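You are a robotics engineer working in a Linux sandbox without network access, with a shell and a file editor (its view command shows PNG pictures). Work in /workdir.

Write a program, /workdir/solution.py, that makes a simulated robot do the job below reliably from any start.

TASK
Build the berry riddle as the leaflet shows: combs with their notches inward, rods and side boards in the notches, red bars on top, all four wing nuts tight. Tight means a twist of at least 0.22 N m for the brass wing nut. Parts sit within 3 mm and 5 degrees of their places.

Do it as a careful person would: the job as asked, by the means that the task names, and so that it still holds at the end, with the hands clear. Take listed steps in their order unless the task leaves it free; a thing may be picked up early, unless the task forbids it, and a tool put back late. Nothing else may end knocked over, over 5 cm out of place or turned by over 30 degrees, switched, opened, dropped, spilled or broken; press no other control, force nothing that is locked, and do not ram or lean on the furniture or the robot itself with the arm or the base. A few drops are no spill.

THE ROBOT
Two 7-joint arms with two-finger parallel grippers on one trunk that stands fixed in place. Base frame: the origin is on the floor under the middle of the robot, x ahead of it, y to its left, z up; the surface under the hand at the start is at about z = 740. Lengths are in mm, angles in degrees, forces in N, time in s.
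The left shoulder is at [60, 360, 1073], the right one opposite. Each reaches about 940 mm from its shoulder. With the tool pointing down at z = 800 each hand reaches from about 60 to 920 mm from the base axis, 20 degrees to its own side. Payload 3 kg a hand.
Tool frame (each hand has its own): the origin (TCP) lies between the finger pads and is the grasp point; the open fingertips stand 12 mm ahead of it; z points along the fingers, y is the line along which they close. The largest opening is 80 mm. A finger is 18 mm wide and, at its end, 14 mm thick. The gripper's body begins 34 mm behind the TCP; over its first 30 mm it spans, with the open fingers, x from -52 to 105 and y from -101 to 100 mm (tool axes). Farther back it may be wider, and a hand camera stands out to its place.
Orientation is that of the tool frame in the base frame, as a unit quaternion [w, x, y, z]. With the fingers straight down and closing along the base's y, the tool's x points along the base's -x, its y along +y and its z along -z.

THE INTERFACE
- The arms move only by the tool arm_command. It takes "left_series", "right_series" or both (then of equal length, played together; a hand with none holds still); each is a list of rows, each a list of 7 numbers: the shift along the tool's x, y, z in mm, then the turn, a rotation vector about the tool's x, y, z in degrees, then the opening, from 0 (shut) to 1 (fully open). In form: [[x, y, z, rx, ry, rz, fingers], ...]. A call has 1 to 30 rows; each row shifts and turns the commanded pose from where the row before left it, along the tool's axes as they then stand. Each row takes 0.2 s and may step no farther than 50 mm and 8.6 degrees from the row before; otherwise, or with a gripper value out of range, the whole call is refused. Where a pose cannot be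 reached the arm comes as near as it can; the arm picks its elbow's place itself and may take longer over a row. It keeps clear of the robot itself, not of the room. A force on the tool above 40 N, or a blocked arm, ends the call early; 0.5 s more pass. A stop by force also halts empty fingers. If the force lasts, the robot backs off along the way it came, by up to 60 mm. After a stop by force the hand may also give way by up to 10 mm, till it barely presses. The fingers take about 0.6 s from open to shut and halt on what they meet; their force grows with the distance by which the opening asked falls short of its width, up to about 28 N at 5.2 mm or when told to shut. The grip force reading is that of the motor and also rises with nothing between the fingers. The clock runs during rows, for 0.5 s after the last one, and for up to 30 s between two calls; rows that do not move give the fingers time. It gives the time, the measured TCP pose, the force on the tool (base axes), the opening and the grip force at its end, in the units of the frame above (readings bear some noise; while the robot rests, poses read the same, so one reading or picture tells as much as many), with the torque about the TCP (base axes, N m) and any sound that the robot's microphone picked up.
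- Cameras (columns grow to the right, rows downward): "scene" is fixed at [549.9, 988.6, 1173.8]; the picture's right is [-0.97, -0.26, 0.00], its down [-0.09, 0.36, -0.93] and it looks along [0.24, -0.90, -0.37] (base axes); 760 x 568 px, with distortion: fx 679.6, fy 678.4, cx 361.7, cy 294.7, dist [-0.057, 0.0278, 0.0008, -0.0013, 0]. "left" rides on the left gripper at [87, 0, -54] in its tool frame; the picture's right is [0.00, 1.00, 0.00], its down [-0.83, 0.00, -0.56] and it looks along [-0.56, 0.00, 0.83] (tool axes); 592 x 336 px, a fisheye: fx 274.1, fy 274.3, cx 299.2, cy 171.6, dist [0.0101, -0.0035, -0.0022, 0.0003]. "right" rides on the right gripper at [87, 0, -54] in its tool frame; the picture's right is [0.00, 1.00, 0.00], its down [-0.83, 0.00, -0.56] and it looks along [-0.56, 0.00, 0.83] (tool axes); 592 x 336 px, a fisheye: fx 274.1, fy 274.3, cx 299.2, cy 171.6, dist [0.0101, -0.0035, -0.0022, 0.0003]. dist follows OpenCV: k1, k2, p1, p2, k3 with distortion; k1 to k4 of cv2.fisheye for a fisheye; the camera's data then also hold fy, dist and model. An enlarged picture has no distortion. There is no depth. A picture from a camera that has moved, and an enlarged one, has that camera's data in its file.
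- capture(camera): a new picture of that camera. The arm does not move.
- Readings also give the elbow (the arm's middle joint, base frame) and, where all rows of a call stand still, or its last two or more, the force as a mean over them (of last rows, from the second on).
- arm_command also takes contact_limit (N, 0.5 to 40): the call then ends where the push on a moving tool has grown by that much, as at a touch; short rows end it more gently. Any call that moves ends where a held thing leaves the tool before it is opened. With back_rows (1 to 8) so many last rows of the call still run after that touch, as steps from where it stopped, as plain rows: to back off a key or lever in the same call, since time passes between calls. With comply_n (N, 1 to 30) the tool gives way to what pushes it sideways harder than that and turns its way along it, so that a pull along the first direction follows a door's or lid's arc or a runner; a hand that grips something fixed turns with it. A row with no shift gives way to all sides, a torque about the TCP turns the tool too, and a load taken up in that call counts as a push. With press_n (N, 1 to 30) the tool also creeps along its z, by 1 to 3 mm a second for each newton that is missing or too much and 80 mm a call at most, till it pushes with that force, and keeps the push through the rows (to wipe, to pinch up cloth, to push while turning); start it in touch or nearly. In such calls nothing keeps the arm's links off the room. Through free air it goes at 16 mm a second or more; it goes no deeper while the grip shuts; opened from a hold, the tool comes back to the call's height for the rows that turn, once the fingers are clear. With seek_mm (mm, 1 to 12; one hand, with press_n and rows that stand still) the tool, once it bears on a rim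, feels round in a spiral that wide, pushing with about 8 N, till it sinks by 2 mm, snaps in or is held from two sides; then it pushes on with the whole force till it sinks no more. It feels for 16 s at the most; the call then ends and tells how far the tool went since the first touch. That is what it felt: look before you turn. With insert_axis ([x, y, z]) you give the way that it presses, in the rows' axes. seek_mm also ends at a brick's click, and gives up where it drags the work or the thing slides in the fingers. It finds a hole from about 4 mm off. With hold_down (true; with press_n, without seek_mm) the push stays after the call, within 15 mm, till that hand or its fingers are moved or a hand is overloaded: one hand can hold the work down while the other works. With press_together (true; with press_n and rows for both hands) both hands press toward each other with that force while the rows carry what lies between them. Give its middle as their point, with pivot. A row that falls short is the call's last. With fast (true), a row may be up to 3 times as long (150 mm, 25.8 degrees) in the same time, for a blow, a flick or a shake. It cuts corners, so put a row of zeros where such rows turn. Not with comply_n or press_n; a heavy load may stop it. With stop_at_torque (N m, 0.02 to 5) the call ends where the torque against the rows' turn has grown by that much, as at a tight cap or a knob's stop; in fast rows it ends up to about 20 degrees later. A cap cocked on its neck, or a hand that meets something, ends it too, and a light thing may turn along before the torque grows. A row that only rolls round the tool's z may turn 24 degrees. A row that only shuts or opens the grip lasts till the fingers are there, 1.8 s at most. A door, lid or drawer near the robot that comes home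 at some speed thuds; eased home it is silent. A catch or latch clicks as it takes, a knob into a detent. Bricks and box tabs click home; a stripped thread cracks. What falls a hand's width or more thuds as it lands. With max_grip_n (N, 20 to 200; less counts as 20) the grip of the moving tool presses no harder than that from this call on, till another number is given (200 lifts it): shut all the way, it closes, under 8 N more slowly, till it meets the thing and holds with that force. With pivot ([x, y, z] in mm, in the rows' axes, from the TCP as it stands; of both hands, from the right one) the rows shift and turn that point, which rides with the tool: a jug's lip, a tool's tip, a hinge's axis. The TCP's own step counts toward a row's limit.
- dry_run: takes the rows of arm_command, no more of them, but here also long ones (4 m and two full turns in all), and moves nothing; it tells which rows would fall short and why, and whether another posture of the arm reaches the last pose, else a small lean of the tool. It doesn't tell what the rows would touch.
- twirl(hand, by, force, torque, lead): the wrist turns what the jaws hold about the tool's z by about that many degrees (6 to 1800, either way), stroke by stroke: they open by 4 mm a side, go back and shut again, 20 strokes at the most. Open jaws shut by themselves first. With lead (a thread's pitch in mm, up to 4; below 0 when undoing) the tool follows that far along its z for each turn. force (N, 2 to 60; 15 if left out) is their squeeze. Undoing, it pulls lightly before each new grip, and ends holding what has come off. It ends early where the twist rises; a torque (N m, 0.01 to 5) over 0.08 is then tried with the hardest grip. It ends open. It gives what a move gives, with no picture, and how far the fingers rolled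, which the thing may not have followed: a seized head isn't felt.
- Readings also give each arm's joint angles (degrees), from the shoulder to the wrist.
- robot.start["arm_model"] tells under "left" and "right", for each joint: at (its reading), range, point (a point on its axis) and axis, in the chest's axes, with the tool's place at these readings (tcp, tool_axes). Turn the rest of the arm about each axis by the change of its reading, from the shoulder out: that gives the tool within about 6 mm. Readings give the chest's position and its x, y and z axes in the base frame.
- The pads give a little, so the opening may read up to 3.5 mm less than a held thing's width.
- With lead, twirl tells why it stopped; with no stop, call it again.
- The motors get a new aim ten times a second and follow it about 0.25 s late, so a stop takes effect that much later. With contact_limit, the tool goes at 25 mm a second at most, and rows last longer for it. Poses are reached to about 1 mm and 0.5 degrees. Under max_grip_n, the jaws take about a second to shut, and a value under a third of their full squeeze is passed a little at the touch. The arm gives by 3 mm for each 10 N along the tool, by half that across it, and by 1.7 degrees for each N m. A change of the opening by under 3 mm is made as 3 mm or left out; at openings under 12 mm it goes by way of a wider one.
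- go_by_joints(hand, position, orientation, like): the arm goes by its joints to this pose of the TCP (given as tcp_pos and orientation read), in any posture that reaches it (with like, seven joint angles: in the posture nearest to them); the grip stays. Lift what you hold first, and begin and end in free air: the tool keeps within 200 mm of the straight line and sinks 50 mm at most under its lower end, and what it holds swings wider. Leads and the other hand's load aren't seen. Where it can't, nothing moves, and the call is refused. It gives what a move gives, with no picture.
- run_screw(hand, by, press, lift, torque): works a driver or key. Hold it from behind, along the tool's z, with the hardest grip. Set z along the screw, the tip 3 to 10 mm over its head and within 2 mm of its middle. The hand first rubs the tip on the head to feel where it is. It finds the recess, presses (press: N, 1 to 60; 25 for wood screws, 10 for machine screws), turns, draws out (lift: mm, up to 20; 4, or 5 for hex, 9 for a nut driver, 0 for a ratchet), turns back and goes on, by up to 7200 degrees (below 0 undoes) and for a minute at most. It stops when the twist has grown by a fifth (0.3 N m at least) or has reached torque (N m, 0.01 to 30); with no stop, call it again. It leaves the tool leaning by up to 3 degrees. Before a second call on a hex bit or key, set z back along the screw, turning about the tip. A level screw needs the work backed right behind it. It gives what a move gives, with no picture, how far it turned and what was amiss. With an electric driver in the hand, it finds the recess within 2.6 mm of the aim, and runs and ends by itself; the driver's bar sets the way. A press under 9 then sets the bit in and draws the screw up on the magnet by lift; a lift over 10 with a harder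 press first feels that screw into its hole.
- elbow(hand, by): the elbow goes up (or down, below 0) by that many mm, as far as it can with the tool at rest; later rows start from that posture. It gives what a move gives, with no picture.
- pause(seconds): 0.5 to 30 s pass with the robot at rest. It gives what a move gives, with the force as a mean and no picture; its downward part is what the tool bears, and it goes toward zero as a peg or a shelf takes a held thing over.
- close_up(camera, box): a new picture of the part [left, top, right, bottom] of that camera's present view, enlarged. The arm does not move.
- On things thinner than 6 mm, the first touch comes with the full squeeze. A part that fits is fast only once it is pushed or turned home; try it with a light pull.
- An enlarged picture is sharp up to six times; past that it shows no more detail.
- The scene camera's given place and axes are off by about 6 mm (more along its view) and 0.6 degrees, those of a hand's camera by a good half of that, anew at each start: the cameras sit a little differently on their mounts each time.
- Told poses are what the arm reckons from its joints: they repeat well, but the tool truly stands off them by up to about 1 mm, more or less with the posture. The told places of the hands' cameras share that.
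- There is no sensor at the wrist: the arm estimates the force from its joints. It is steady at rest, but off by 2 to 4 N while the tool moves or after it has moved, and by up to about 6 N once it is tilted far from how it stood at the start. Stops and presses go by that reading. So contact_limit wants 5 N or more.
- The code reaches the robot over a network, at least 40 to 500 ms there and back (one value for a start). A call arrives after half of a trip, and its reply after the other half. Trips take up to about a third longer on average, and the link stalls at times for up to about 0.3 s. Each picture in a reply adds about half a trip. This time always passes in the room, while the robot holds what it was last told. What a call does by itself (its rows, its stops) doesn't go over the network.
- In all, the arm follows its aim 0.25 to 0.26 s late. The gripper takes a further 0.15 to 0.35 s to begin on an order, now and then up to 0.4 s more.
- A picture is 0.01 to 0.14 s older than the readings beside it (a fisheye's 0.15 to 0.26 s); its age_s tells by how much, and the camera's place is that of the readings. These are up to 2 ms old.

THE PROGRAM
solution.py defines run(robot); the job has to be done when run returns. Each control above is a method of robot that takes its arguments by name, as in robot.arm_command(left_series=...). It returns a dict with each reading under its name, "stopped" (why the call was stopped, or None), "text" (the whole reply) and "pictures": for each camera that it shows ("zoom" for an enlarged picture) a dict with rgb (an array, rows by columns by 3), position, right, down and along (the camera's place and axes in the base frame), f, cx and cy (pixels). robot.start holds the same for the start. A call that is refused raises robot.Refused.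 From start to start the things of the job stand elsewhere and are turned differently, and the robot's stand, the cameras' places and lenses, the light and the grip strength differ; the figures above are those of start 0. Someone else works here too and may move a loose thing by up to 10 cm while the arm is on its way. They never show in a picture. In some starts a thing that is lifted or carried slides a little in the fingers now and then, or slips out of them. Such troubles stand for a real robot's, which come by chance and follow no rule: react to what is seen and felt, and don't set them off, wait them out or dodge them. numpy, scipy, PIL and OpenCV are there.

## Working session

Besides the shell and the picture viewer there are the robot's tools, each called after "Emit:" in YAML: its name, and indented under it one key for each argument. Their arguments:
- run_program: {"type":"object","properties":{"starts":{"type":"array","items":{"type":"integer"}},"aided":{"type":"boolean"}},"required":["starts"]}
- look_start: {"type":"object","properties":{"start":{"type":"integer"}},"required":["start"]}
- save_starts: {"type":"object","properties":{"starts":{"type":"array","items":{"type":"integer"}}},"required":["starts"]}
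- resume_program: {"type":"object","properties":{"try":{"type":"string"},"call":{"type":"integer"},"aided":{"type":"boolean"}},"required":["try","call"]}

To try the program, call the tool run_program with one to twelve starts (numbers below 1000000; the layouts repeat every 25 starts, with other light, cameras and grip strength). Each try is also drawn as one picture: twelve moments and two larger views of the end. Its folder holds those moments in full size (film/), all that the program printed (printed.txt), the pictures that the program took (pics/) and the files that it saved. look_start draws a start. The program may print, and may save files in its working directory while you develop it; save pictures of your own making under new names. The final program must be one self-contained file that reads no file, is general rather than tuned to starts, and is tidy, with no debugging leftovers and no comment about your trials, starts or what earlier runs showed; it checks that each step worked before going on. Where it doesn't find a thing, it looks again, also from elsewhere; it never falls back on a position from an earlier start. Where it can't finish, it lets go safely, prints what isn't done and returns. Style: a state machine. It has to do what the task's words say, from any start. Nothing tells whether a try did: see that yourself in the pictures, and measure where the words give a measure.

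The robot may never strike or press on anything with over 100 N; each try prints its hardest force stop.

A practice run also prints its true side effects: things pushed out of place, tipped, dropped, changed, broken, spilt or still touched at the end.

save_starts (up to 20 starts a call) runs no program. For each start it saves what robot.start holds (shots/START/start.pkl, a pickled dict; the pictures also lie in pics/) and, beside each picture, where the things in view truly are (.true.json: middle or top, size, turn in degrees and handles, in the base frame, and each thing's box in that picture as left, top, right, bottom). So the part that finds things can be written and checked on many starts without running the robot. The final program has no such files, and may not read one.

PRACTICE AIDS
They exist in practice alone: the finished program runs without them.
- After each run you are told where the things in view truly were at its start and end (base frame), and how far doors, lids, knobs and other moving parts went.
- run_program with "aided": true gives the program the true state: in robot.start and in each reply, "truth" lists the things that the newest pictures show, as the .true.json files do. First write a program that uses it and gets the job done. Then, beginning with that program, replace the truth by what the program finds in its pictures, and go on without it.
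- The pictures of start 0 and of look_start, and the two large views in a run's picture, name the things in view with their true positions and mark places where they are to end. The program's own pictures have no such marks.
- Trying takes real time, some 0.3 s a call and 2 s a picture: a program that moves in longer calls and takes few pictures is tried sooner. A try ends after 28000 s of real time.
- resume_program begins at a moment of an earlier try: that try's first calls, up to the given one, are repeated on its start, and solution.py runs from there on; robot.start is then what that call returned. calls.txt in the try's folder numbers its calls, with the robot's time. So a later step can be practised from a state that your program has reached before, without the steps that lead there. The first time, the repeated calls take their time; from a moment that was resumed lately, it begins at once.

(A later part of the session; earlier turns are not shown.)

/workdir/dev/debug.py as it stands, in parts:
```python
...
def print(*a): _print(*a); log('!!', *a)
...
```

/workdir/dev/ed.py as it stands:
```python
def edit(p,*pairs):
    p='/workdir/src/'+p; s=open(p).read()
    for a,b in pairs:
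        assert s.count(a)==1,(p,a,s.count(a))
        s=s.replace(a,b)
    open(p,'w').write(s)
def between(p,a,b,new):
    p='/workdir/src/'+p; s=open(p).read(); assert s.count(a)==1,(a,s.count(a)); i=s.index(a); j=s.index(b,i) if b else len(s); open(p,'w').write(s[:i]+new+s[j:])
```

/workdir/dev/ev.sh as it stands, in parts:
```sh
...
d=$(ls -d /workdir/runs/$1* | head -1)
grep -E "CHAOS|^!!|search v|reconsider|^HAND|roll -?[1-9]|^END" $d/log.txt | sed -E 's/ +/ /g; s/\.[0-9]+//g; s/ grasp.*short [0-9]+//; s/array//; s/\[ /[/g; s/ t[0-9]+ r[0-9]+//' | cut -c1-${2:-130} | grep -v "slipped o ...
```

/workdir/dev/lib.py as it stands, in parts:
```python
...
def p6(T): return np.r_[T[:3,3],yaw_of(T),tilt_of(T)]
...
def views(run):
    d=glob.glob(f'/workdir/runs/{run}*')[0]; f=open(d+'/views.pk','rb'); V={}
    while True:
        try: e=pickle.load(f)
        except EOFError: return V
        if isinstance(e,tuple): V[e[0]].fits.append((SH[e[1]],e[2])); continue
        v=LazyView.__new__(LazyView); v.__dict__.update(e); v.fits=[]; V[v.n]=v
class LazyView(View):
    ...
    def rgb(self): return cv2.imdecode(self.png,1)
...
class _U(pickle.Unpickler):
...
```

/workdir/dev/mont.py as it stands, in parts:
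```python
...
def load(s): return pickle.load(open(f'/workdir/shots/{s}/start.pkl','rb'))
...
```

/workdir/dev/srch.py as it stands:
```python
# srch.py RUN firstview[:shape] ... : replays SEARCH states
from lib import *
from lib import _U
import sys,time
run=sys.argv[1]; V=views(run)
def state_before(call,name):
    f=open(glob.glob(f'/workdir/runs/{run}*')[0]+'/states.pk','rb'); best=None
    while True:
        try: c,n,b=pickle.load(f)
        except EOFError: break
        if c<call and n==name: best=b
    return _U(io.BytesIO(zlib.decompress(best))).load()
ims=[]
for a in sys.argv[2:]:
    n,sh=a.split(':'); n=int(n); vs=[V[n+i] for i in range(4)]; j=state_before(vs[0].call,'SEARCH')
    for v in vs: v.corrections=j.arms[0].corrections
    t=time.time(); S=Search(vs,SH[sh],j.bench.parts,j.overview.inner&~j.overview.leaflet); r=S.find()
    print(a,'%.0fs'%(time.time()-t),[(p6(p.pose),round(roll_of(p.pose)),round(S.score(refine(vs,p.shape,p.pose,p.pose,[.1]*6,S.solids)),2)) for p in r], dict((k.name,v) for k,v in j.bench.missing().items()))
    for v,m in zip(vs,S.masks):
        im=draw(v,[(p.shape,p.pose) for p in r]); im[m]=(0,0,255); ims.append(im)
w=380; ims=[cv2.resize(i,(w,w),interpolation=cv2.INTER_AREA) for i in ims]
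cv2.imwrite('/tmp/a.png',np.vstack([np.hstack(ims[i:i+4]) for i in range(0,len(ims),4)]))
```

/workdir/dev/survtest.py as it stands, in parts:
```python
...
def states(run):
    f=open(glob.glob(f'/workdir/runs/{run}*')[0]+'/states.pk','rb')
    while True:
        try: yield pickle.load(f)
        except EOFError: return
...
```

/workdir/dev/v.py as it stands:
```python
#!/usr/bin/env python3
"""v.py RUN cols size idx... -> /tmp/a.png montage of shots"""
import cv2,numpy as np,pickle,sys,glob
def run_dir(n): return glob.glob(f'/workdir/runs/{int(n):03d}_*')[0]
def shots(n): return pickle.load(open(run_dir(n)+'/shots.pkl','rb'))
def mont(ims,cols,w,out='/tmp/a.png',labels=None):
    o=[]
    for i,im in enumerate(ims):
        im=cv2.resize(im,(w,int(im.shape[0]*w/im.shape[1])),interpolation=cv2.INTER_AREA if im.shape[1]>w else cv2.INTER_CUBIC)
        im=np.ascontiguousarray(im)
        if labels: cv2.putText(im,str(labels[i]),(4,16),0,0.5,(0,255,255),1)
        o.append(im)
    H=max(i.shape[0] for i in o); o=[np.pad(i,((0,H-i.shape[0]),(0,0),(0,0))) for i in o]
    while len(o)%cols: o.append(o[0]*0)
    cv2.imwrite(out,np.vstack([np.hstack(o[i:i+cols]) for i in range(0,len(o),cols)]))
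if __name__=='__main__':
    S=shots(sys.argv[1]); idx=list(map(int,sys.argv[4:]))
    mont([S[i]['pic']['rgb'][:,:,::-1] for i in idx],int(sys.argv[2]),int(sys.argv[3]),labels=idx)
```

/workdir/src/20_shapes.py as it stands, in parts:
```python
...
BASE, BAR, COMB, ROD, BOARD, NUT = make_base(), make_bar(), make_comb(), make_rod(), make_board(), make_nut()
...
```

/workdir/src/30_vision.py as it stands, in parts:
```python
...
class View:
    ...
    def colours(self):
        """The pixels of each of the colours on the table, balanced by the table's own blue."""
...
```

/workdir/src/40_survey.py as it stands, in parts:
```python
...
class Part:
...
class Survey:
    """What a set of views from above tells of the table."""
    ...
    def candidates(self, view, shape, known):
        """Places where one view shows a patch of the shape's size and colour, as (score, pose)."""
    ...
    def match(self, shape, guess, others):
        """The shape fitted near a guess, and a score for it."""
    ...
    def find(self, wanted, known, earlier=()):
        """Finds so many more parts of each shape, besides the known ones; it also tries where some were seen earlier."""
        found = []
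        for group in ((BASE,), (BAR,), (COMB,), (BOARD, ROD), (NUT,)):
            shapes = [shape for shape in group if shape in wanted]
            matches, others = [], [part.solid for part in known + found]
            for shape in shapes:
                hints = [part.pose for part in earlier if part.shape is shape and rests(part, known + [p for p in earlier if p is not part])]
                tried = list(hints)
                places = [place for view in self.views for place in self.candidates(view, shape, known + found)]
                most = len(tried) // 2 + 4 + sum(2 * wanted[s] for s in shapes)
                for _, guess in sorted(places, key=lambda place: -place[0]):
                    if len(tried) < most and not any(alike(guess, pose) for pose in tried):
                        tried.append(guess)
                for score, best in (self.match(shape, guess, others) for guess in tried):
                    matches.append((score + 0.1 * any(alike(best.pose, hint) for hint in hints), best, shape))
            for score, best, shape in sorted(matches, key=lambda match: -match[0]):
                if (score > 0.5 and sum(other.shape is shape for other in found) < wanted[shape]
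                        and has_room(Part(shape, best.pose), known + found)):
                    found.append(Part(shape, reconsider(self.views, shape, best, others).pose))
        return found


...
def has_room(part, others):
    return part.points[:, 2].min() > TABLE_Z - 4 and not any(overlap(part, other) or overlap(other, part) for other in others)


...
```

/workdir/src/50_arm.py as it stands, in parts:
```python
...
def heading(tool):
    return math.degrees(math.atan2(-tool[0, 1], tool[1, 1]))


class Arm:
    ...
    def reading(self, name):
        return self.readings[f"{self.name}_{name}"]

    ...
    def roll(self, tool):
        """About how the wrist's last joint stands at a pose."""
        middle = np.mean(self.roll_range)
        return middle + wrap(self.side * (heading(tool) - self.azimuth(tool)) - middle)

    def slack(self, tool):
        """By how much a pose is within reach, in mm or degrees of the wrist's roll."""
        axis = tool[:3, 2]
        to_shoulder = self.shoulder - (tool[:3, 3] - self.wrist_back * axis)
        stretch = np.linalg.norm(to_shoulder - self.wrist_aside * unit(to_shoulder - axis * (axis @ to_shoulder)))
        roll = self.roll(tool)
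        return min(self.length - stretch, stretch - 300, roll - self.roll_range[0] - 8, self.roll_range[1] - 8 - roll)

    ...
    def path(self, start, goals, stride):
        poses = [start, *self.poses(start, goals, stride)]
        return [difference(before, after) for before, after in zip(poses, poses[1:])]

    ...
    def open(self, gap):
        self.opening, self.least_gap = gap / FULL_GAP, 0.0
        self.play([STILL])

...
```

Emit:
run_program:
  starts: [56,57,58,59,60,61]
  aided: true

```text
start 56: the program ran to its end; ended at 2241 s after 1039 calls; force stops 0; side effects: riddle nut2 is still touched; picture: runs/031_start56/film.png
truly, at the start (base frame, mm): riddle base middle [854.0, -8.0, 785.0], turned -91.0 degrees; birch rod middle [798.0, 481.0, 746.0], turned -5.0 degrees; birch rod middle [770.0, 388.0, 758.0], turned 0.0 degrees; birch rod middle [770.0, 347.0, 758.0], turned 0.0 degrees; birch rod middle [770.0, 304.0, 758.0], turned 0.0 degrees; birch rod middle [770.0, 263.0, 758.0], turned 0.0 degrees; birch rod middle [770.0, 222.0, 758.0], turned 0.0 degrees; birch rod middle [770.0, 183.0, 758.0], turned 0.0 degrees; notched comb middle [839.0, -194.0, 750.0], turned -90.0 degrees; side board middle [707.0, -60.0, 759.0], turned -90.0 degrees; clamp bar middle [808.0, -306.0, 753.0], turned -95.0 degrees; notched comb middle [852.0, -245.0, 750.0], turned 91.0 degrees; side board middle [633.0, 19.0, 759.0], turned -86.0 degrees; clamp bar middle [889.0, -396.0, 753.0], turned -72.0 degrees; brass wing nut middle [642.0, -221.0, 750.0], turned 23.0 degrees; brass wing nut middle [705.0, -211.0, 750.0], turned 9.0 degrees
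truly, at the end (base frame, mm): riddle base middle [709.0, 27.0, 785.0], turned -90.0 degrees; birch rod middle [759.0, 25.0, 786.0], turned -90.0 degrees; birch rod middle [725.0, 25.0, 786.0], turned -90.0 degrees; birch rod middle [692.0, 25.0, 786.0], turned -90.0 degrees; birch rod middle [657.0, 25.0, 786.0], turned -90.0 degrees; birch rod middle [742.0, 25.0, 786.0], turned -90.0 degrees; birch rod middle [674.0, 25.0, 786.0], turned 90.0 degrees; birch rod middle [708.0, 25.0, 786.0], turned 90.0 degrees; notched comb middle [709.0, -93.0, 782.0], turned -90.0 degrees; side board middle [775.0, 26.0, 799.0], turned -90.0 degrees; clamp bar middle [709.0, -92.0, 805.0], turned -90.0 degrees; notched comb middle [708.0, 146.0, 782.0], turned 90.0 degrees; side board middle [643.0, 25.0, 799.0], turned -90.0 degrees; clamp bar middle [708.0, 145.0, 805.0], turned -90.0 degrees; brass wing nut middle [670.0, -196.0, 750.0], turned 59.0 degrees; brass wing nut middle [624.0, -165.0, 750.0], turned 61.0 degrees
PICK: the part has slipped out of the left hand
PICK: the part has slipped out of the right hand
APPROACH: the part has slipped out of the right hand
PICK: a nut has been moved
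PICK: the part has slipped out of the right hand
PICK: the part has slipped out of the right hand
AIM: the part has slipped out of the right hand
no way is found to fetch the next part
AIM: the right hand was stopped: it did not get where it was sent
PARK: the right hand was stopped: it did not get where it was sent
AIM: the right hand was stopped: it did not get where it was sent
PARK: the right hand was stopped: it did not get where it was sent
PARK: the part has slipped out of the left hand
CHECK: the riddle is not where it was
CHECK: the riddle is not where it was
CHECK: the riddle is not where it was
CHECK: the riddle is not where it was
CHECK: the riddle is not where it was
CHECK: the riddle is not where it was
CHECK: the riddle is not where it was
CHECK: the riddle is not where it was
CHECK: the riddle is not where it was
CHECK: the riddle is not where it was
CHECK: the riddle is not where it was
CHECK: the riddle is not where it was
CHECK: the riddle is not where it was
CHECK: the riddle is not where it was
CHECK: the riddle is not where it was
CHECK: the riddle is not where it was
CHECK: the riddle is not where it was
CHECK: the riddle is not where it was
CHECK: the riddle is not where it was
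Not done: a nut is not in its place.
Not done: a nut is not in its place.
Not done: a nut is not in its place.

start 57: the program ran to its end; ended at 333 s after 199 calls; force stops 0; side effects: none; picture: runs/031_start57/film.png
truly, at the start (base frame, mm): riddle base middle [846.0, -14.0, 785.0], turned -87.0 degrees; birch rod middle [773.0, 470.0, 746.0], turned 6.0 degrees; birch rod middle [770.0, 388.0, 758.0], turned 0.0 degrees; birch rod middle [770.0, 347.0, 758.0], turned 0.0 degrees; birch rod middle [770.0, 304.0, 758.0], turned 0.0 degrees; birch rod middle [781.0, 264.0, 758.0], turned 0.0 degrees; birch rod middle [770.0, 222.0, 758.0], turned 0.0 degrees; birch rod middle [770.0, 183.0, 758.0], turned 0.0 degrees; notched comb middle [814.0, -201.0, 750.0], turned -90.0 degrees; side board middle [607.0, -27.0, 759.0], turned -84.0 degrees; clamp bar middle [854.0, -302.0, 753.0], turned -89.0 degrees; notched comb middle [813.0, -255.0, 750.0], turned 91.0 degrees; side board middle [708.0, -32.0, 759.0], turned -92.0 degrees; clamp bar middle [845.0, -371.0, 753.0], turned -93.0 degrees; brass wing nut middle [678.0, -208.0, 750.0], turned -8.0 degrees; brass wing nut middle [673.0, -273.0, 750.0], turned 22.0 degrees
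truly, at the end (base frame, mm): riddle base middle [846.0, -14.0, 785.0], turned -87.0 degrees; birch rod middle [773.0, 470.0, 746.0], turned 6.0 degrees; birch rod middle [770.0, 388.0, 758.0], turned 0.0 degrees; birch rod middle [770.0, 347.0, 758.0], turned 0.0 degrees; birch rod middle [770.0, 304.0, 758.0], turned 0.0 degrees; birch rod middle [781.0, 264.0, 758.0], turned 0.0 degrees; birch rod middle [770.0, 222.0, 758.0], turned 0.0 degrees; birch rod middle [770.0, 183.0, 758.0], turned 0.0 degrees; notched comb middle [814.0, -201.0, 750.0], turned -90.0 degrees; side board middle [607.0, -27.0, 759.0], turned -84.0 degrees; clamp bar middle [854.0, -302.0, 753.0], turned -89.0 degrees; notched comb middle [813.0, -255.0, 750.0], turned 91.0 degrees; side board middle [708.0, -32.0, 759.0], turned -92.0 degrees; clamp bar middle [845.0, -371.0, 753.0], turned -93.0 degrees; brass wing nut middle [678.0, -208.0, 750.0], turned -8.0 degrees; brass wing nut middle [673.0, -273.0, 750.0], turned 22.0 degrees
CALIBRATE: the base is not seen
CALIBRATE: the base is not seen
CALIBRATE: the base is not seen
CALIBRATE: the base is not seen
CALIBRATE: the base is not seen
CALIBRATE: the base is not seen
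CALIBRATE: the base is not seen
CALIBRATE: the base is not seen
CALIBRATE: the base is not seen
CALIBRATE: the base is not seen
CALIBRATE: the base is not seen
CALIBRATE: the base is not seen
CALIBRATE: the base is not seen
CALIBRATE: the base is not seen
CALIBRATE: the base is not seen
CALIBRATE: the base is not seen
CALIBRATE: the base is not seen
CALIBRATE: the base is not seen
CALIBRATE: the base is not seen
CALIBRATE: the base is not seen
CALIBRATE: the base is not seen
CALIBRATE: the base is not seen
CALIBRATE: the base is not seen
CALIBRATE: the base is not seen
CALIBRATE: the base is not seen
CALIBRATE: the base is not seen
CALIBRATE: the base is not seen
CALIBRATE: the base is not seen
CALIBRATE: the base is not seen
CALIBRATE: the base is not seen
CALIBRATE: the base is not seen
Not done: a comb is not in its place.
Not done: a comb is not in its place.
Not done: a rod is not in its place.
Not done: a rod is not in its place.
Not done: a rod is not in its place.
Not done: a rod is not in its place.
Not done: a rod is not in its place.
Not done: a rod is not in its place.
Not done: a rod is not in its place.
Not done: a board is not in its place.
Not done: a board is not in its place.
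Not done: a bar is not in its place.
Not done: a bar is not in its place.
Not done: a nut is not in its place.
Not done: a nut is not in its place.
Not done: a nut is not in its place.
Not done: a nut is not in its place.

start 58: the program ran to its end; ended at 2107 s after 1099 calls; force stops 0; side effects: none; picture: runs/031_start58/film.png
truly, at the start (base frame, mm): riddle base middle [834.0, -7.0, 785.0], turned -83.0 degrees; birch rod middle [772.0, 466.0, 746.0], turned -7.0 degrees; birch rod middle [770.0, 388.0, 758.0], turned 0.0 degrees; birch rod middle [770.0, 347.0, 758.0], turned 0.0 degrees; birch rod middle [770.0, 304.0, 758.0], turned 0.0 degrees; birch rod middle [781.0, 263.0, 758.0], turned 0.0 degrees; birch rod middle [770.0, 222.0, 758.0], turned 0.0 degrees; birch rod middle [770.0, 183.0, 758.0], turned 0.0 degrees; notched comb middle [836.0, -191.0, 750.0], turned -93.0 degrees; side board middle [618.0, -33.0, 759.0], turned -97.0 degrees; clamp bar middle [812.0, -283.0, 753.0], turned -89.0 degrees; notched comb middle [820.0, -241.0, 750.0], turned 90.0 degrees; side board middle [680.0, -38.0, 759.0], turned -94.0 degrees; clamp bar middle [889.0, -335.0, 753.0], turned -86.0 degrees; brass wing nut middle [686.0, -196.0, 750.0], turned 32.0 degrees; brass wing nut middle [655.0, -272.0, 750.0], turned 19.0 degrees
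truly, at the end (base frame, mm): riddle base middle [679.0, -1.0, 785.0], turned -90.0 degrees; birch rod middle [646.0, -2.0, 786.0], turned -90.0 degrees; birch rod middle [730.0, -1.0, 786.0], turned -90.0 degrees; birch rod middle [696.0, -1.0, 786.0], turned -90.0 degrees; birch rod middle [662.0, -2.0, 786.0], turned -90.0 degrees; birch rod middle [628.0, -2.0, 786.0], turned -90.0 degrees; birch rod middle [679.0, -1.0, 786.0], turned 90.0 degrees; birch rod middle [713.0, -1.0, 786.0], turned 90.0 degrees; notched comb middle [680.0, -120.0, 782.0], turned -90.0 degrees; side board middle [614.0, 0.0, 799.0], turned -90.0 degrees; clamp bar middle [679.0, 118.0, 805.0], turned -90.0 degrees; notched comb middle [679.0, 118.0, 782.0], turned 90.0 degrees; side board middle [745.0, -2.0, 799.0], turned -90.0 degrees; clamp bar middle [679.0, -120.0, 805.0], turned -90.0 degrees; brass wing nut middle [762.0, 117.0, 828.0], turned -29.0 degrees; brass wing nut middle [596.0, -119.0, 828.0], turned -7.0 degrees
AIM: the part has slipped out of the left hand
APPROACH: the part has slipped out of the left hand
PICK: the part has slipped out of the left hand
APPROACH: the part has slipped out of the left hand
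APPROACH: the part has slipped out of the right hand
AIM: the part has slipped out of the right hand
APPROACH: the part has slipped out of the right hand

start 59: the program ran to its end; ended at 414 s after 188 calls; force stops 0; side effects: none; picture: runs/031_start59/film.png
truly, at the start (base frame, mm): riddle base middle [801.0, -12.0, 785.0], turned -87.0 degrees; birch rod middle [797.0, 475.0, 746.0], turned -2.0 degrees; birch rod middle [770.0, 388.0, 758.0], turned 0.0 degrees; birch rod middle [770.0, 347.0, 758.0], turned 0.0 degrees; birch rod middle [770.0, 304.0, 758.0], turned 0.0 degrees; birch rod middle [770.0, 263.0, 758.0], turned 0.0 degrees; birch rod middle [770.0, 222.0, 758.0], turned 0.0 degrees; birch rod middle [770.0, 183.0, 758.0], turned 0.0 degrees; notched comb middle [849.0, -183.0, 750.0], turned -85.0 degrees; side board middle [613.0, -117.0, 759.0], turned -88.0 degrees; clamp bar middle [857.0, -295.0, 753.0], turned -84.0 degrees; notched comb middle [820.0, -241.0, 750.0], turned 90.0 degrees; side board middle [648.0, -26.0, 759.0], turned -91.0 degrees; clamp bar middle [807.0, -379.0, 753.0], turned -105.0 degrees; brass wing nut middle [657.0, -210.0, 750.0], turned -4.0 degrees; brass wing nut middle [676.0, -252.0, 750.0], turned -13.0 degrees
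truly, at the end (base frame, mm): riddle base middle [801.0, -12.0, 785.0], turned -87.0 degrees; birch rod middle [797.0, 475.0, 746.0], turned -2.0 degrees; birch rod middle [770.0, 388.0, 758.0], turned 0.0 degrees; birch rod middle [770.0, 347.0, 758.0], turned 0.0 degrees; birch rod middle [770.0, 304.0, 758.0], turned 0.0 degrees; birch rod middle [770.0, 263.0, 758.0], turned 0.0 degrees; birch rod middle [770.0, 222.0, 758.0], turned 0.0 degrees; birch rod middle [770.0, 183.0, 758.0], turned 0.0 degrees; notched comb middle [849.0, -183.0, 750.0], turned -85.0 degrees; side board middle [613.0, -117.0, 759.0], turned -88.0 degrees; clamp bar middle [857.0, -295.0, 753.0], turned -84.0 degrees; notched comb middle [820.0, -241.0, 750.0], turned 90.0 degrees; side board middle [648.0, -26.0, 759.0], turned -91.0 degrees; clamp bar middle [807.0, -379.0, 753.0], turned -105.0 degrees; brass wing nut middle [657.0, -210.0, 750.0], turned -4.0 degrees; brass wing nut middle [676.0, -252.0, 750.0], turned -13.0 degrees
CALIBRATE: the base is not seen
CALIBRATE: the base is not seen
CALIBRATE: the base is not seen
CALIBRATE: the base is not seen
CALIBRATE: the base is not seen
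CALIBRATE: the base is not seen
CALIBRATE: the base is not seen
CALIBRATE: the base is not seen
CALIBRATE: the base is not seen
CALIBRATE: the base is not seen
CALIBRATE: the base is not seen
CALIBRATE: the base is not seen
CALIBRATE: the base is not seen
CALIBRATE: the base is not seen
CALIBRATE: the base is not seen
CALIBRATE: the base is not seen
CALIBRATE: the base is not seen
CALIBRATE: the base is not seen
CALIBRATE: the base is not seen
CALIBRATE: the base is not seen
CALIBRATE: the base is not seen
CALIBRATE: the base is not seen
CALIBRATE: the base is not seen
CALIBRATE: the base is not seen
CALIBRATE: the base is not seen
CALIBRATE: the base is not seen
CALIBRATE: the base is not seen
CALIBRATE: the base is not seen
CALIBRATE: the base is not seen
CALIBRATE: the base is not seen
CALIBRATE: the base is not seen
Not done: a comb is not in its place.
Not done: a comb is not in its place.
Not done: a rod is not in its place.
Not done: a rod is not in its place.
Not done: a rod is not in its place.
Not done: a rod is not in its place.
Not done: a rod is not in its place.
Not done: a rod is not in its place.
Not done: a rod is not in its place.
Not done: a board is not in its place.
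Not done: a board is not in its place.
Not done: a bar is not in its place.
Not done: a bar is not in its place.
Not done: a nut is not in its place.
Not done: a nut is not in its place.
Not done: a nut is not in its place.
Not done: a nut is not in its place.

start 60: the program ran to its end; ended at 2315 s after 1138 calls; force stops 0; side effects: none; picture: runs/031_start60/film.png
truly, at the start (base frame, mm): riddle base middle [806.0, -11.0, 785.0], turned -94.0 degrees; birch rod middle [891.0, 463.0, 746.0], turned -21.0 degrees; birch rod middle [770.0, 388.0, 758.0], turned 0.0 degrees; birch rod middle [770.0, 347.0, 758.0], turned 0.0 degrees; birch rod middle [770.0, 304.0, 758.0], turned 0.0 degrees; birch rod middle [770.0, 263.0, 758.0], turned 0.0 degrees; birch rod middle [770.0, 222.0, 758.0], turned 0.0 degrees; birch rod middle [770.0, 183.0, 758.0], turned 0.0 degrees; notched comb middle [844.0, -194.0, 750.0], turned -86.0 degrees; side board middle [624.0, 36.0, 759.0], turned -92.0 degrees; clamp bar middle [856.0, -291.0, 753.0], turned -91.0 degrees; notched comb middle [820.0, -241.0, 750.0], turned 90.0 degrees; side board middle [661.0, -37.0, 759.0], turned -86.0 degrees; clamp bar middle [839.0, -397.0, 753.0], turned -98.0 degrees; brass wing nut middle [620.0, -215.0, 750.0], turned -16.0 degrees; brass wing nut middle [708.0, -283.0, 750.0], turned 7.0 degrees
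truly, at the end (base frame, mm): riddle base middle [683.0, -3.0, 785.0], turned -91.0 degrees; birch rod middle [650.0, -4.0, 786.0], turned -90.0 degrees; birch rod middle [735.0, -3.0, 786.0], turned -91.0 degrees; birch rod middle [701.0, -4.0, 786.0], turned -91.0 degrees; birch rod middle [667.0, -3.0, 786.0], turned -91.0 degrees; birch rod middle [633.0, -2.0, 786.0], turned -91.0 degrees; birch rod middle [718.0, -4.0, 786.0], turned 89.0 degrees; birch rod middle [684.0, -3.0, 786.0], turned -91.0 degrees; notched comb middle [683.0, -122.0, 782.0], turned -91.0 degrees; side board middle [618.0, -3.0, 799.0], turned -91.0 degrees; clamp bar middle [684.0, 116.0, 805.0], turned -90.0 degrees; notched comb middle [685.0, 116.0, 782.0], turned 89.0 degrees; side board middle [750.0, -3.0, 799.0], turned -91.0 degrees; clamp bar middle [682.0, -122.0, 805.0], turned -91.0 degrees; brass wing nut middle [768.0, 114.0, 828.0], turned 158.0 degrees; brass wing nut middle [602.0, 117.0, 828.0], turned -8.0 degrees
PARK: the part has slipped out of the right hand
APPROACH: the part has slipped out of the left hand
PICK: the part has slipped out of the left hand
PICK: the part has slipped out of the left hand
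APPROACH: the part has slipped out of the left hand
APPROACH: the part has slipped out of the left hand
APPROACH: the part has slipped out of the right hand

start 61: the program ran to its end; ended at 2198 s after 1019 calls; force stops 0; side effects: none; picture: runs/031_start61/film.png
truly, at the start (base frame, mm): riddle base middle [830.0, 19.0, 785.0], turned -87.0 degrees; birch rod middle [841.0, 477.0, 746.0], turned 24.0 degrees; birch rod middle [770.0, 388.0, 758.0], turned 0.0 degrees; birch rod middle [770.0, 347.0, 758.0], turned 0.0 degrees; birch rod middle [770.0, 304.0, 758.0], turned 0.0 degrees; birch rod middle [770.0, 263.0, 758.0], turned 0.0 degrees; birch rod middle [770.0, 222.0, 758.0], turned 0.0 degrees; birch rod middle [770.0, 183.0, 758.0], turned 0.0 degrees; notched comb middle [832.0, -189.0, 750.0], turned -82.0 degrees; side board middle [642.0, 26.0, 759.0], turned -86.0 degrees; clamp bar middle [811.0, -291.0, 753.0], turned -86.0 degrees; notched comb middle [820.0, -241.0, 750.0], turned 90.0 degrees; side board middle [695.0, -52.0, 759.0], turned -83.0 degrees; clamp bar middle [820.0, -371.0, 753.0], turned -72.0 degrees; brass wing nut middle [673.0, -225.0, 750.0], turned 18.0 degrees; brass wing nut middle [617.0, -165.0, 750.0], turned 30.0 degrees
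truly, at the end (base frame, mm): riddle base middle [681.0, 1.0, 785.0], turned -90.0 degrees; birch rod middle [715.0, 0.0, 786.0], turned -90.0 degrees; birch rod middle [732.0, 1.0, 786.0], turned -90.0 degrees; birch rod middle [698.0, 1.0, 786.0], turned -90.0 degrees; birch rod middle [665.0, 0.0, 786.0], turned -90.0 degrees; birch rod middle [631.0, 1.0, 786.0], turned -90.0 degrees; birch rod middle [682.0, 0.0, 786.0], turned 90.0 degrees; birch rod middle [647.0, 0.0, 786.0], turned 90.0 degrees; notched comb middle [681.0, -118.0, 782.0], turned -90.0 degrees; side board middle [616.0, 0.0, 799.0], turned -90.0 degrees; clamp bar middle [681.0, -118.0, 805.0], turned -90.0 degrees; notched comb middle [682.0, 120.0, 782.0], turned 90.0 degrees; side board middle [747.0, 1.0, 799.0], turned -90.0 degrees; clamp bar middle [682.0, 119.0, 805.0], turned -90.0 degrees; brass wing nut middle [765.0, -117.0, 828.0], turned 15.0 degrees; brass wing nut middle [604.0, 98.0, 784.0], turned -155.0 degrees
APPROACH: the part has slipped out of the right hand
PICK: the bar is not where it was
APPROACH: the part has slipped out of the right hand
no way is found to fetch the next part
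no way is found to fetch the next part
AIM: the part has slipped out of the right hand
no way is found to fetch the next part
PICK: the fingers did not shut on the nut
no way is found to fetch the next part
Not done: a nut is not in its place.
```

```bash
cd /workdir
head -12 runs/031_start57/log.txt | cut -c1-160; head -8 runs/031_start59/log.txt | cut -c1-160; cat > /tmp/t.py <<'E'
from lib import *
ims=[]
for run in ('031_start57','031_start59'):
    V=views(run)
    for n in (1,2,3) if run.endswith('57') else (1,6,7):
        v=V[n]; v.corrections={'left':np.eye(4),'right':np.eye(4)}; S=Survey([v]); C=sorted(S.candidates(v,BASE,[]),key=lambda c:-c[0])
        print(run,n,v.hand,'table',S.table.sum(),'leaf',S.leaflet.sum(),[(round(s,2),p6(p).round()) for s,p in C[:2]], [ (round(m[0],2),round(m[1].support,2)) for m in (S.match(BASE,p,[]) for s,p in C[:2])])
        im=v.rgb[:,:,::-1].copy(); m=im.copy(); m[v.colours['wood']]=(0,255,255); m[v.colours['table']]=(255,0,0); m[v.colours['white']]=(255,255,255)
        ims.append(np.vstack([cv2.resize(im,(260,260)),cv2.resize(m,(260,260))]))
cv2.imwrite('/tmp/a.png',np.hstack(ims))
E
./py /tmp/t.py
```

```text
CALIBRATE c0 t0 r0
    found 1 base 847 -16 740 y93 t0
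    fit v1 base s0.98 n695 [ 0.05  0.06  0.44 -0.06  0.12 -0.03]
    fit v2 base s0.95 n731 [ 1.56 -1.77  0.84 -0.24  0.09 -0.1 ]
    fit v3 base s0.87 n614 [ 0.46  0.16  0.4   0.05  0.13 -0.04]
    fit v4 base s0.90 n643 [ 1.83  2.14 -0.67  0.23 -0.09 -0.12]
    fit v5 base s0.97 n681 [ 3.4   0.1  -0.72 -0.14 -0.32 -0.01]
CALIBRATE c11 t21 r16
    found 0 
    found 0 
    found 0 
!! CALIBRATE: the base is not seen
CALIBRATE c0 t0 r0
    found 0 
    found 0 
    found 0 
!! CALIBRATE: the base is not seen
RECOVER c7 t14 r12
CALIBRATE c7 t14 r12
    found 0 
031_start57 1 left table 100548 leaf 2769 [(np.float32(0.95), array([843., -16., 740.,  92.,   0.])), (np.float32(0.91), array([841., -15., 740.,  96.,   0.]))] [(np.float64(0.97), 0.97), (np.float64(0.97), 0.97)]
031_start57 2 left table 50314 leaf 3197 [(np.float32(0.97), array([847., -15., 740.,  92.,   0.])), (np.float32(0.92), array([846., -15., 740.,  96.,   0.]))] [(np.float64(0.89), 0.89), (np.float64(0.89), 0.89)]
031_start57 3 left table 43566 leaf 1861 [(np.float32(0.85), array([843., -16., 740.,  92.,   0.])), (np.float32(0.81), array([842., -15., 740.,  96.,   0.]))] [(np.float64(0.85), 0.85), (np.float64(0.85), 0.85)]
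031_start59 1 left table 100217 leaf 6284 [(np.float32(0.92), array([797.,  -8., 740.,  92.,   0.])), (np.float32(0.85), array([797.,  -8., 740.,  96.,   0.]))] [(np.float64(0.79), 0.94), (np.float64(0.79), 0.94)]
031_start59 6 left table 84542 leaf 4625 [(np.float32(0.92), array([790., -11., 740.,  92.,   0.])), (np.float32(0.88), array([790., -12., 740.,  96.,   0.]))] [(np.float64(0.81), 0.96), (np.float64(0.81), 0.96)]
031_start59 7 left table 100319 leaf 6265 [(np.float32(0.92), array([797.,  -8., 740.,  92.,   0.])), (np.float32(0.85), array([797.,  -8., 740.,  96.,   0.]))] [(np.float64(0.8), 0.95), (np.float64(0.79), 0.94)]
```

View /tmp/a.png

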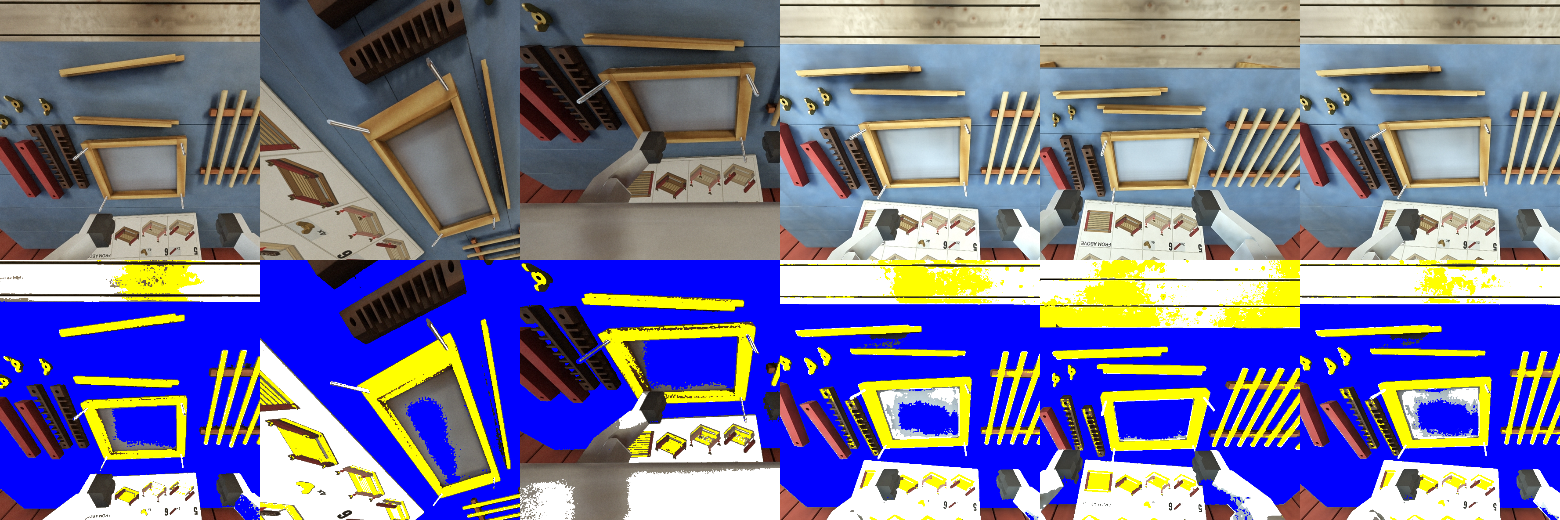

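```bash
cd /workdir; cat > /tmp/e.py <<'E'
import sys; sys.path.insert(0,'dev')
from ed import *
edit('40_survey.py',
('''                if (score > 0.5 and sum(other.shape is shape for other in found) < wanted[shape]
                        and has_room(Part(shape, best.pose), known + found)):''',
'''                if (score > 0.5 and sum(other.shape is shape for other in found) < wanted[shape]
                        and (shape is BASE or has_room(Part(shape, best.pose), known + found))):'''))
E
python3 /tmp/e.py; awk '/^PICK.*nut/{n++} n>=1' runs/031_start56/log.txt | grep -E "^(PICK|!!|TIGHT|    CHAOS|    search|    found|    recons|    stop|    unw)" | sed -E 's/ +/ /g; s/\.[0-9]+//g; s/ t[0-9]+ r[0-9]+//; s/\[ /[/g' | grep -v "rod at\|comb at\|bar at\|board at" | awk '/TIGHT/{f=1} f||/^PICK/' | cut -c1-170 | uniq -c | sed -E 's/^ +1 //' | head -50
```

```text
PICK c547 right nut at [638 -378 740. 16 0. ] to [596 112 818 60 0. ] grasp [0. 0. 13] gap 28 short 0 roll 0
TIGHTEN c565
 stop c605 stopped in row 28 (right hand): the torque grew by the amount asked; the commanded pose is now the measured one
 stop c608 stopped in row 2 (right hand): the torque grew by the amount asked; the commanded pose is now the measured one
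PICK c615 right nut at [641 -281 740. 8 0. ] to [602 -121 818 30 0. ] grasp [0. 0. 13] gap 28 short 0 roll 0
 CHAOS nut [642. -280 808 -171 179]
!! PICK: the part has slipped out of the right hand
 found 3 nut 642 -221 740 y24 t0; nut 623 -165 740 y62 t0; nut 641 -281 740 y9 t0
PICK c640 right nut at [640 -280 740. 9 0. ] to [597 -123 818 30 0. ] grasp [0. 0. 13] gap 28 short 0 roll 0
 CHAOS nut [641 -280 846 -171 179]
!! PICK: the part has slipped out of the right hand
 found 3 nut 642 -221 740 y24 t0; nut 639 -282 740 y9 t0; nut 623 -165 740 y62 t0
PICK c665 right nut at [639 -282 740. 8 0. ] to [598 -123 817 30 0. ] grasp [0. 0. 13] gap 28 short 0 roll 0
 CHAOS nut [596 -120 848 -149 179]
!! AIM: the part has slipped out of the right hand
 found 2 nut 624 -165 740 y62 t0; nut 642 -221 740 y24 t0
 search v211 nut 32s [(array([835, 183, 758, 91, 95]), 96)]
!! no way is found to fetch the next part
 found 2 nut 642 -221 740 y23 t0; nut 624 -165 740 y62 t0
 unwind left [-108, -38, 92, 108, 40, 74, -28] -> [-6, -29, -3, 149, -1, 59, -9] [-1 0. -0 0 -0 -0] t7
 search v221 nut 34s []
 search v225 nut 33s []
 search v229 nut 33s []
 search v233 nut 32s []
 search v237 nut 14s []
 search v241 nut 1s []
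PICK c772 right nut at [642 -220 740. 23 0. ] to [596 -124 817 30 0. ] grasp [1 0. 14] gap 28 short 0 roll 0
!! AIM: the right hand was stopped: it did not get where it was sent
!! PARK: the right hand was stopped: it did not get where it was sent
 found 2 nut 623 -165 740 y62 t0; nut 680 -195 740 y60 t0
 search v257 nut 29s []
 found 2 nut 623 -165 740 y62 t0; nut 680 -195 740 y62 t0
 search v265 nut 25s []
 search v269 nut 32s []
 search v273 nut 29s []
 search v277 nut 31s []
 search v281 nut 32s []
 search v285 nut 1s []
PICK c879 right nut at [679 -194 740. 61 0. ] to [596 -123 817 60 0. ] grasp [0. 0. 13] gap 28 short 0 roll 0
!! AIM: the right hand was stopped: it did not get where it was sent
!! PARK: the right hand was stopped: it did not get where it was sent
 found 2 nut 670 -196 740 y60 t0; nut 623 -165 740 y62 t0
 search v301 nut 31s []
 found 2 nut 670 -196 740 y62 t0; nut 623 -165 740 y62 t0
 search v309 nut 28s []
 search v313 nut 34s [(array([594, -122, 823, 32, 1]), -1)]
PICK c951 left nut at [594 -122 823 32 1] to [770. 176. 740. 30. 0.] grasp [1 0. 14] gap 28 short 0 roll 0
!! PARK: the part has slipped out of the left hand
     19 !! CHECK: the riddle is not where it was
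      3 !! Not done: a nut is not in its place.
```

```bash
cd /workdir; awk '/^TIGHT/{n++} n>=1' runs/031_start61/log.txt | grep -E "^(PICK|!!|TIGHT|    CHAOS|    search|    found|    recons|    stop|    unw)" | sed -E 's/ +/ /g; s/\.[0-9]+//g; s/ t[0-9]+ r[0-9]+//; s/\[ /[/g; s/array//' | cut -c1-150 | uniq -c | sed -E 's/^ +1 //' | head -50; grep -h "nut.*roll -\?[1-9]" runs/031*/log.txt | cut -c1-200
```

```text
TIGHTEN c512
 stop c554 stopped in row 29 (right hand): the torque grew by the amount asked; the commanded pose is now the measured one
 stop c563 stopped in row 2 (right hand): the torque grew by the amount asked; the commanded pose is now the measured one
PICK c568 right nut at [668 -423 740. 142 0. ] to [600 119 818. 179 0. ] grasp [0. 0. 13] gap 28 short 0 roll 0
 CHAOS nut [656 0 915 179 179]
!! APPROACH: the part has slipped out of the right hand
 found 2 nut 618 -164 740 y30 t0; nut 673 -225 740 y18 t0
 unwind left [-110, -27, 98, 109, 29, 68, -22] -> [-6, -29, -3, 149, -2, 59, -8] [0 0. 0 -0 0. 0. ] t7
 search v177 nut 9s [(([655, -8, 791, -0, 0]), 0)]
!! no way is found to fetch the next part
 found 2 nut 618 -164 740 y30 t0; nut 673 -225 740 y18 t0
 search v187 nut 10s [(([655, -8, 791, 178, 0]), 0)]
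!! no way is found to fetch the next part
 found 2 nut 673 -225 740 y18 t0; nut 617 -164 740 y30 t0
 search v197 nut 10s [(([655, -8, 791, -1, 0 ]), 0)]
PICK c648 left nut at [655 -8 791 -1 0 ] to [750. 188. 740. 60. 0.] grasp [1 0. 14] gap 25 short 0 roll 0
 found 3 nut 617 -164 740 y30 t0; nut 751 188 740 y61 t0; nut 673 -225 740 y18 t0
PICK c679 left nut at [750 187 740. 60 0. ] to [765 119 818 59 0. ] grasp [1 0. 14] gap 28 short 0 roll 0
 stop c696 stopped in row 6 (left hand): the force on the tool changed by as much as was asked; the commanded pose now lies on the row's line, as far 
TIGHTEN c698
 stop c732 stopped in row 9 (left hand): the torque grew by the amount asked; the commanded pose is now the measured one
 stop c742 stopped in row 5 (left hand): the torque grew by the amount asked; the commanded pose is now the measured one
 stop c749 stopped in row 3 (left hand): the torque grew by the amount asked; the commanded pose is now the measured one
PICK c754 right nut at [672 -225 740. 18 0. ] to [762 -116 818. 59 0. ] grasp [1 -0. 14] gap 28 short 0 roll 0
 stop c772 stopped in row 5 (right hand): the force on the tool changed by as much as was asked; the commanded pose now lies on the row's line, as far
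TIGHTEN c782
 stop c804 stopped in row 9 (right hand): the torque grew by the amount asked; the commanded pose is now the measured one
 stop c827 stopped in row 26 (right hand): the torque grew by the amount asked; the commanded pose is now the measured one
 stop c829 stopped in row 4 (right hand): the torque grew by the amount asked; the commanded pose is now the measured one
PICK c834 right nut at [617 -164 740. 30 0. ] to [660. -184. 740. 90. 0.] grasp [-5 0. 14] gap 25 short 0 roll 0
PICK c855 right nut at [659 -185 740. 90 0. ] to [600 120 818. 119 0. ] grasp [0. 0. 13] gap 28 short 0 roll 0
 CHAOS nut [599 119 846 -59 179]
!! AIM: the part has slipped out of the right hand
 unwind left [117, 43, -133, 147, 32, 68, -37] -> [-6, -29, -3, 149, -2, 60, -8] [-0 -0 -0 0. 0. -0] t6
 found 0 
 search v246 nut 32s []
 found 0 
 search v254 nut 32s [(([1005, 181 , 772, 135 , 135]), 135)]
!! no way is found to fetch the next part
 found 0 
 search v264 nut 27s []
 search v268 nut 32s [(([600, 112, 826, -89, 92]), -92)]
PICK c944 left nut at [600 112 826 -89 92] to [751 190 742 150. 18] grasp [-12 0. 16] gap 58 short 0 roll -18
!! PICK: the fingers did not shut on the nut
 found 0 
 search v280 nut 27s []
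 search v284 nut 33s []
 search v288 nut 23s []
 search v292 nut 28s []
 search v296 nut 7s []
PICK c944 t1928 r1688 left nut at [600.66 112.44 826.58 -89.96  92.13] to [751.56 190.71 742.56 150.    18.22] grasp [-12.53   0.    16.73] gap 58.42663384102977 short 0 roll -18.22481485358385
```

```bash
cd /workdir; awk '/^PICK c772/{f=1} f{print; n++} n>24{exit}' runs/031_start56/log.txt | cut -c1-170 | grep -v "refine v"; cat > /tmp/t.py <<'E'
from lib import *
from lib import _U
f=open('/workdir/runs/031_start56/states.pk','rb')
while True:
    try: c,n,b=pickle.load(f)
    except EOFError: break
    if 780<c<800 and n=='RECOVER':
        j=_U(io.BytesIO(zlib.decompress(b))).load(); a=j.arm
        print(c,p6(a.pose),heading(a.pose),a.reading('joint angles'),a.roll(a.pose),a.slack(a.pose),[l for l in a.readings['text'].split('\n') if 'reach' in l or 'row' in l])
E
./py /tmp/t.py; ./py dev/srch.py 031_start56 211:nut 313:nut &  ./py dev/srch.py 031_start61 254:nut 268:nut 177:nut; wait
```

```text
PICK c772 t1510 r1327 right nut at [ 642.09 -220.77  740.     23.37    0.  ] to [ 596.34 -124.14  817.99   30.48    0.  ] grasp [ 1.81  0.   14.77] gap 28.500000001430177
    fit v245 nut s0.87 n103 [ 0.39 -0.09 -0.33  0.52  0.09  0.05]
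    fit v246 nut s0.70 n121 [ 0.15  0.36 -0.1   0.29  0.21  0.07]
    align [ 0.42  0.1  -0.48  0.03  0.06 -0.06] -> [ 0.42  0.1  -0.48  0.03  0.06 -0.06] 0
    sink 43.7 [ 0.25  0.67 -0.66  0.01  0.07 -0.06] F [ 2.3  1.  -1.1]
    shut 16.5 -> 14.5
    fit v247 nut s0.59 n63 [-0.01  0.06  0.49  1.44 -0.84 -0.14]
    fit v247 nut s0.28 n30 [-0.24  0.14  2.44 -0.96  2.99  0.58]
    fit v247 nut s0.14 n22 [-1.03 -0.4  -2.75 -1.86 -1.26 11.58]
    fit v247 nut s0.14 n24 [ 0.79  0.23  2.52 -1.18 -8.45  9.13]
    fit v247 nut s0.59 n63 [-0.01  0.06  0.49  1.43 -0.84 -0.14]
APPROACH c782 t1526 r1338
    fit v248 riddle s0.84 n689 [-0.85  1.09 -0.08  0.29  0.51 -0.12]
AIM c784 t1529 r1341
    fit v249 nut s0.62 n67 [ 0.02  0.1   0.01  0.74  0.02 -0.3 ]
    fit v249 nut s0.36 n29 [  1.18  -0.41   1.54  -0.85   8.35 -10.69]
    fit v249 nut s0.18 n30 [-2.09  0.28 -1.59  0.67 -1.5   9.19]
    fit v249 nut s0.17 n29 [ -0.89  -0.32   2.87  -2.11 -11.76   5.48]
    fit v249 nut s0.62 n67 [ 0.02  0.11  0.01  0.75  0.02 -0.3 ]
    fit v249 stud s0.35 n20 [ 1.78 -0.93  0.    0.    0.    0.  ]
!! AIM: the right hand was stopped: it did not get where it was sent
RECOVER c787 t1534 r1347
787 [ 595.5  -126.7   856.7  -126.31  166.2 ] 53.29661410857214 [16.1, 22.2, 7.3, 128.8, 9.6, 16.8, -39.9] -29.75541736115383 140.75541736115383 []
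788 [ 639.8  -222.5   875.5  -134.42  165.45] 45.4857959414453 [6.3, 21.1, 6.9, 126.2, 14.4, 21.0, -46.0] -32.14452153542416 143.14452153542416 []
794 [ 679.3  -197.7   778.5   -98.2   164.85] 81.83101968492325 [-1.0, 41.1, 14.5, 108.9, 11.2, 26.7, -82.1] -67.14576294349058 133.85423705650942 []
211:nut 58s [(array([835.64, 184.3 , 757.76,  91.44,  95.03]), 95, 0.59)] {'nut': 1}
313:nut 57s [] {'nut': 1}
254:nut 58s [] {'nut': 1}
268:nut 58s [(array([600.67, 112.38, 826.81, -89.99,  92.49]), -93, 0.68)] {'nut': 1}
177:nut 9s [(array([655.29,  -8.94, 791.44,  -1.09,   0.57]), 0, 0.86)] {'nut': 1}
```

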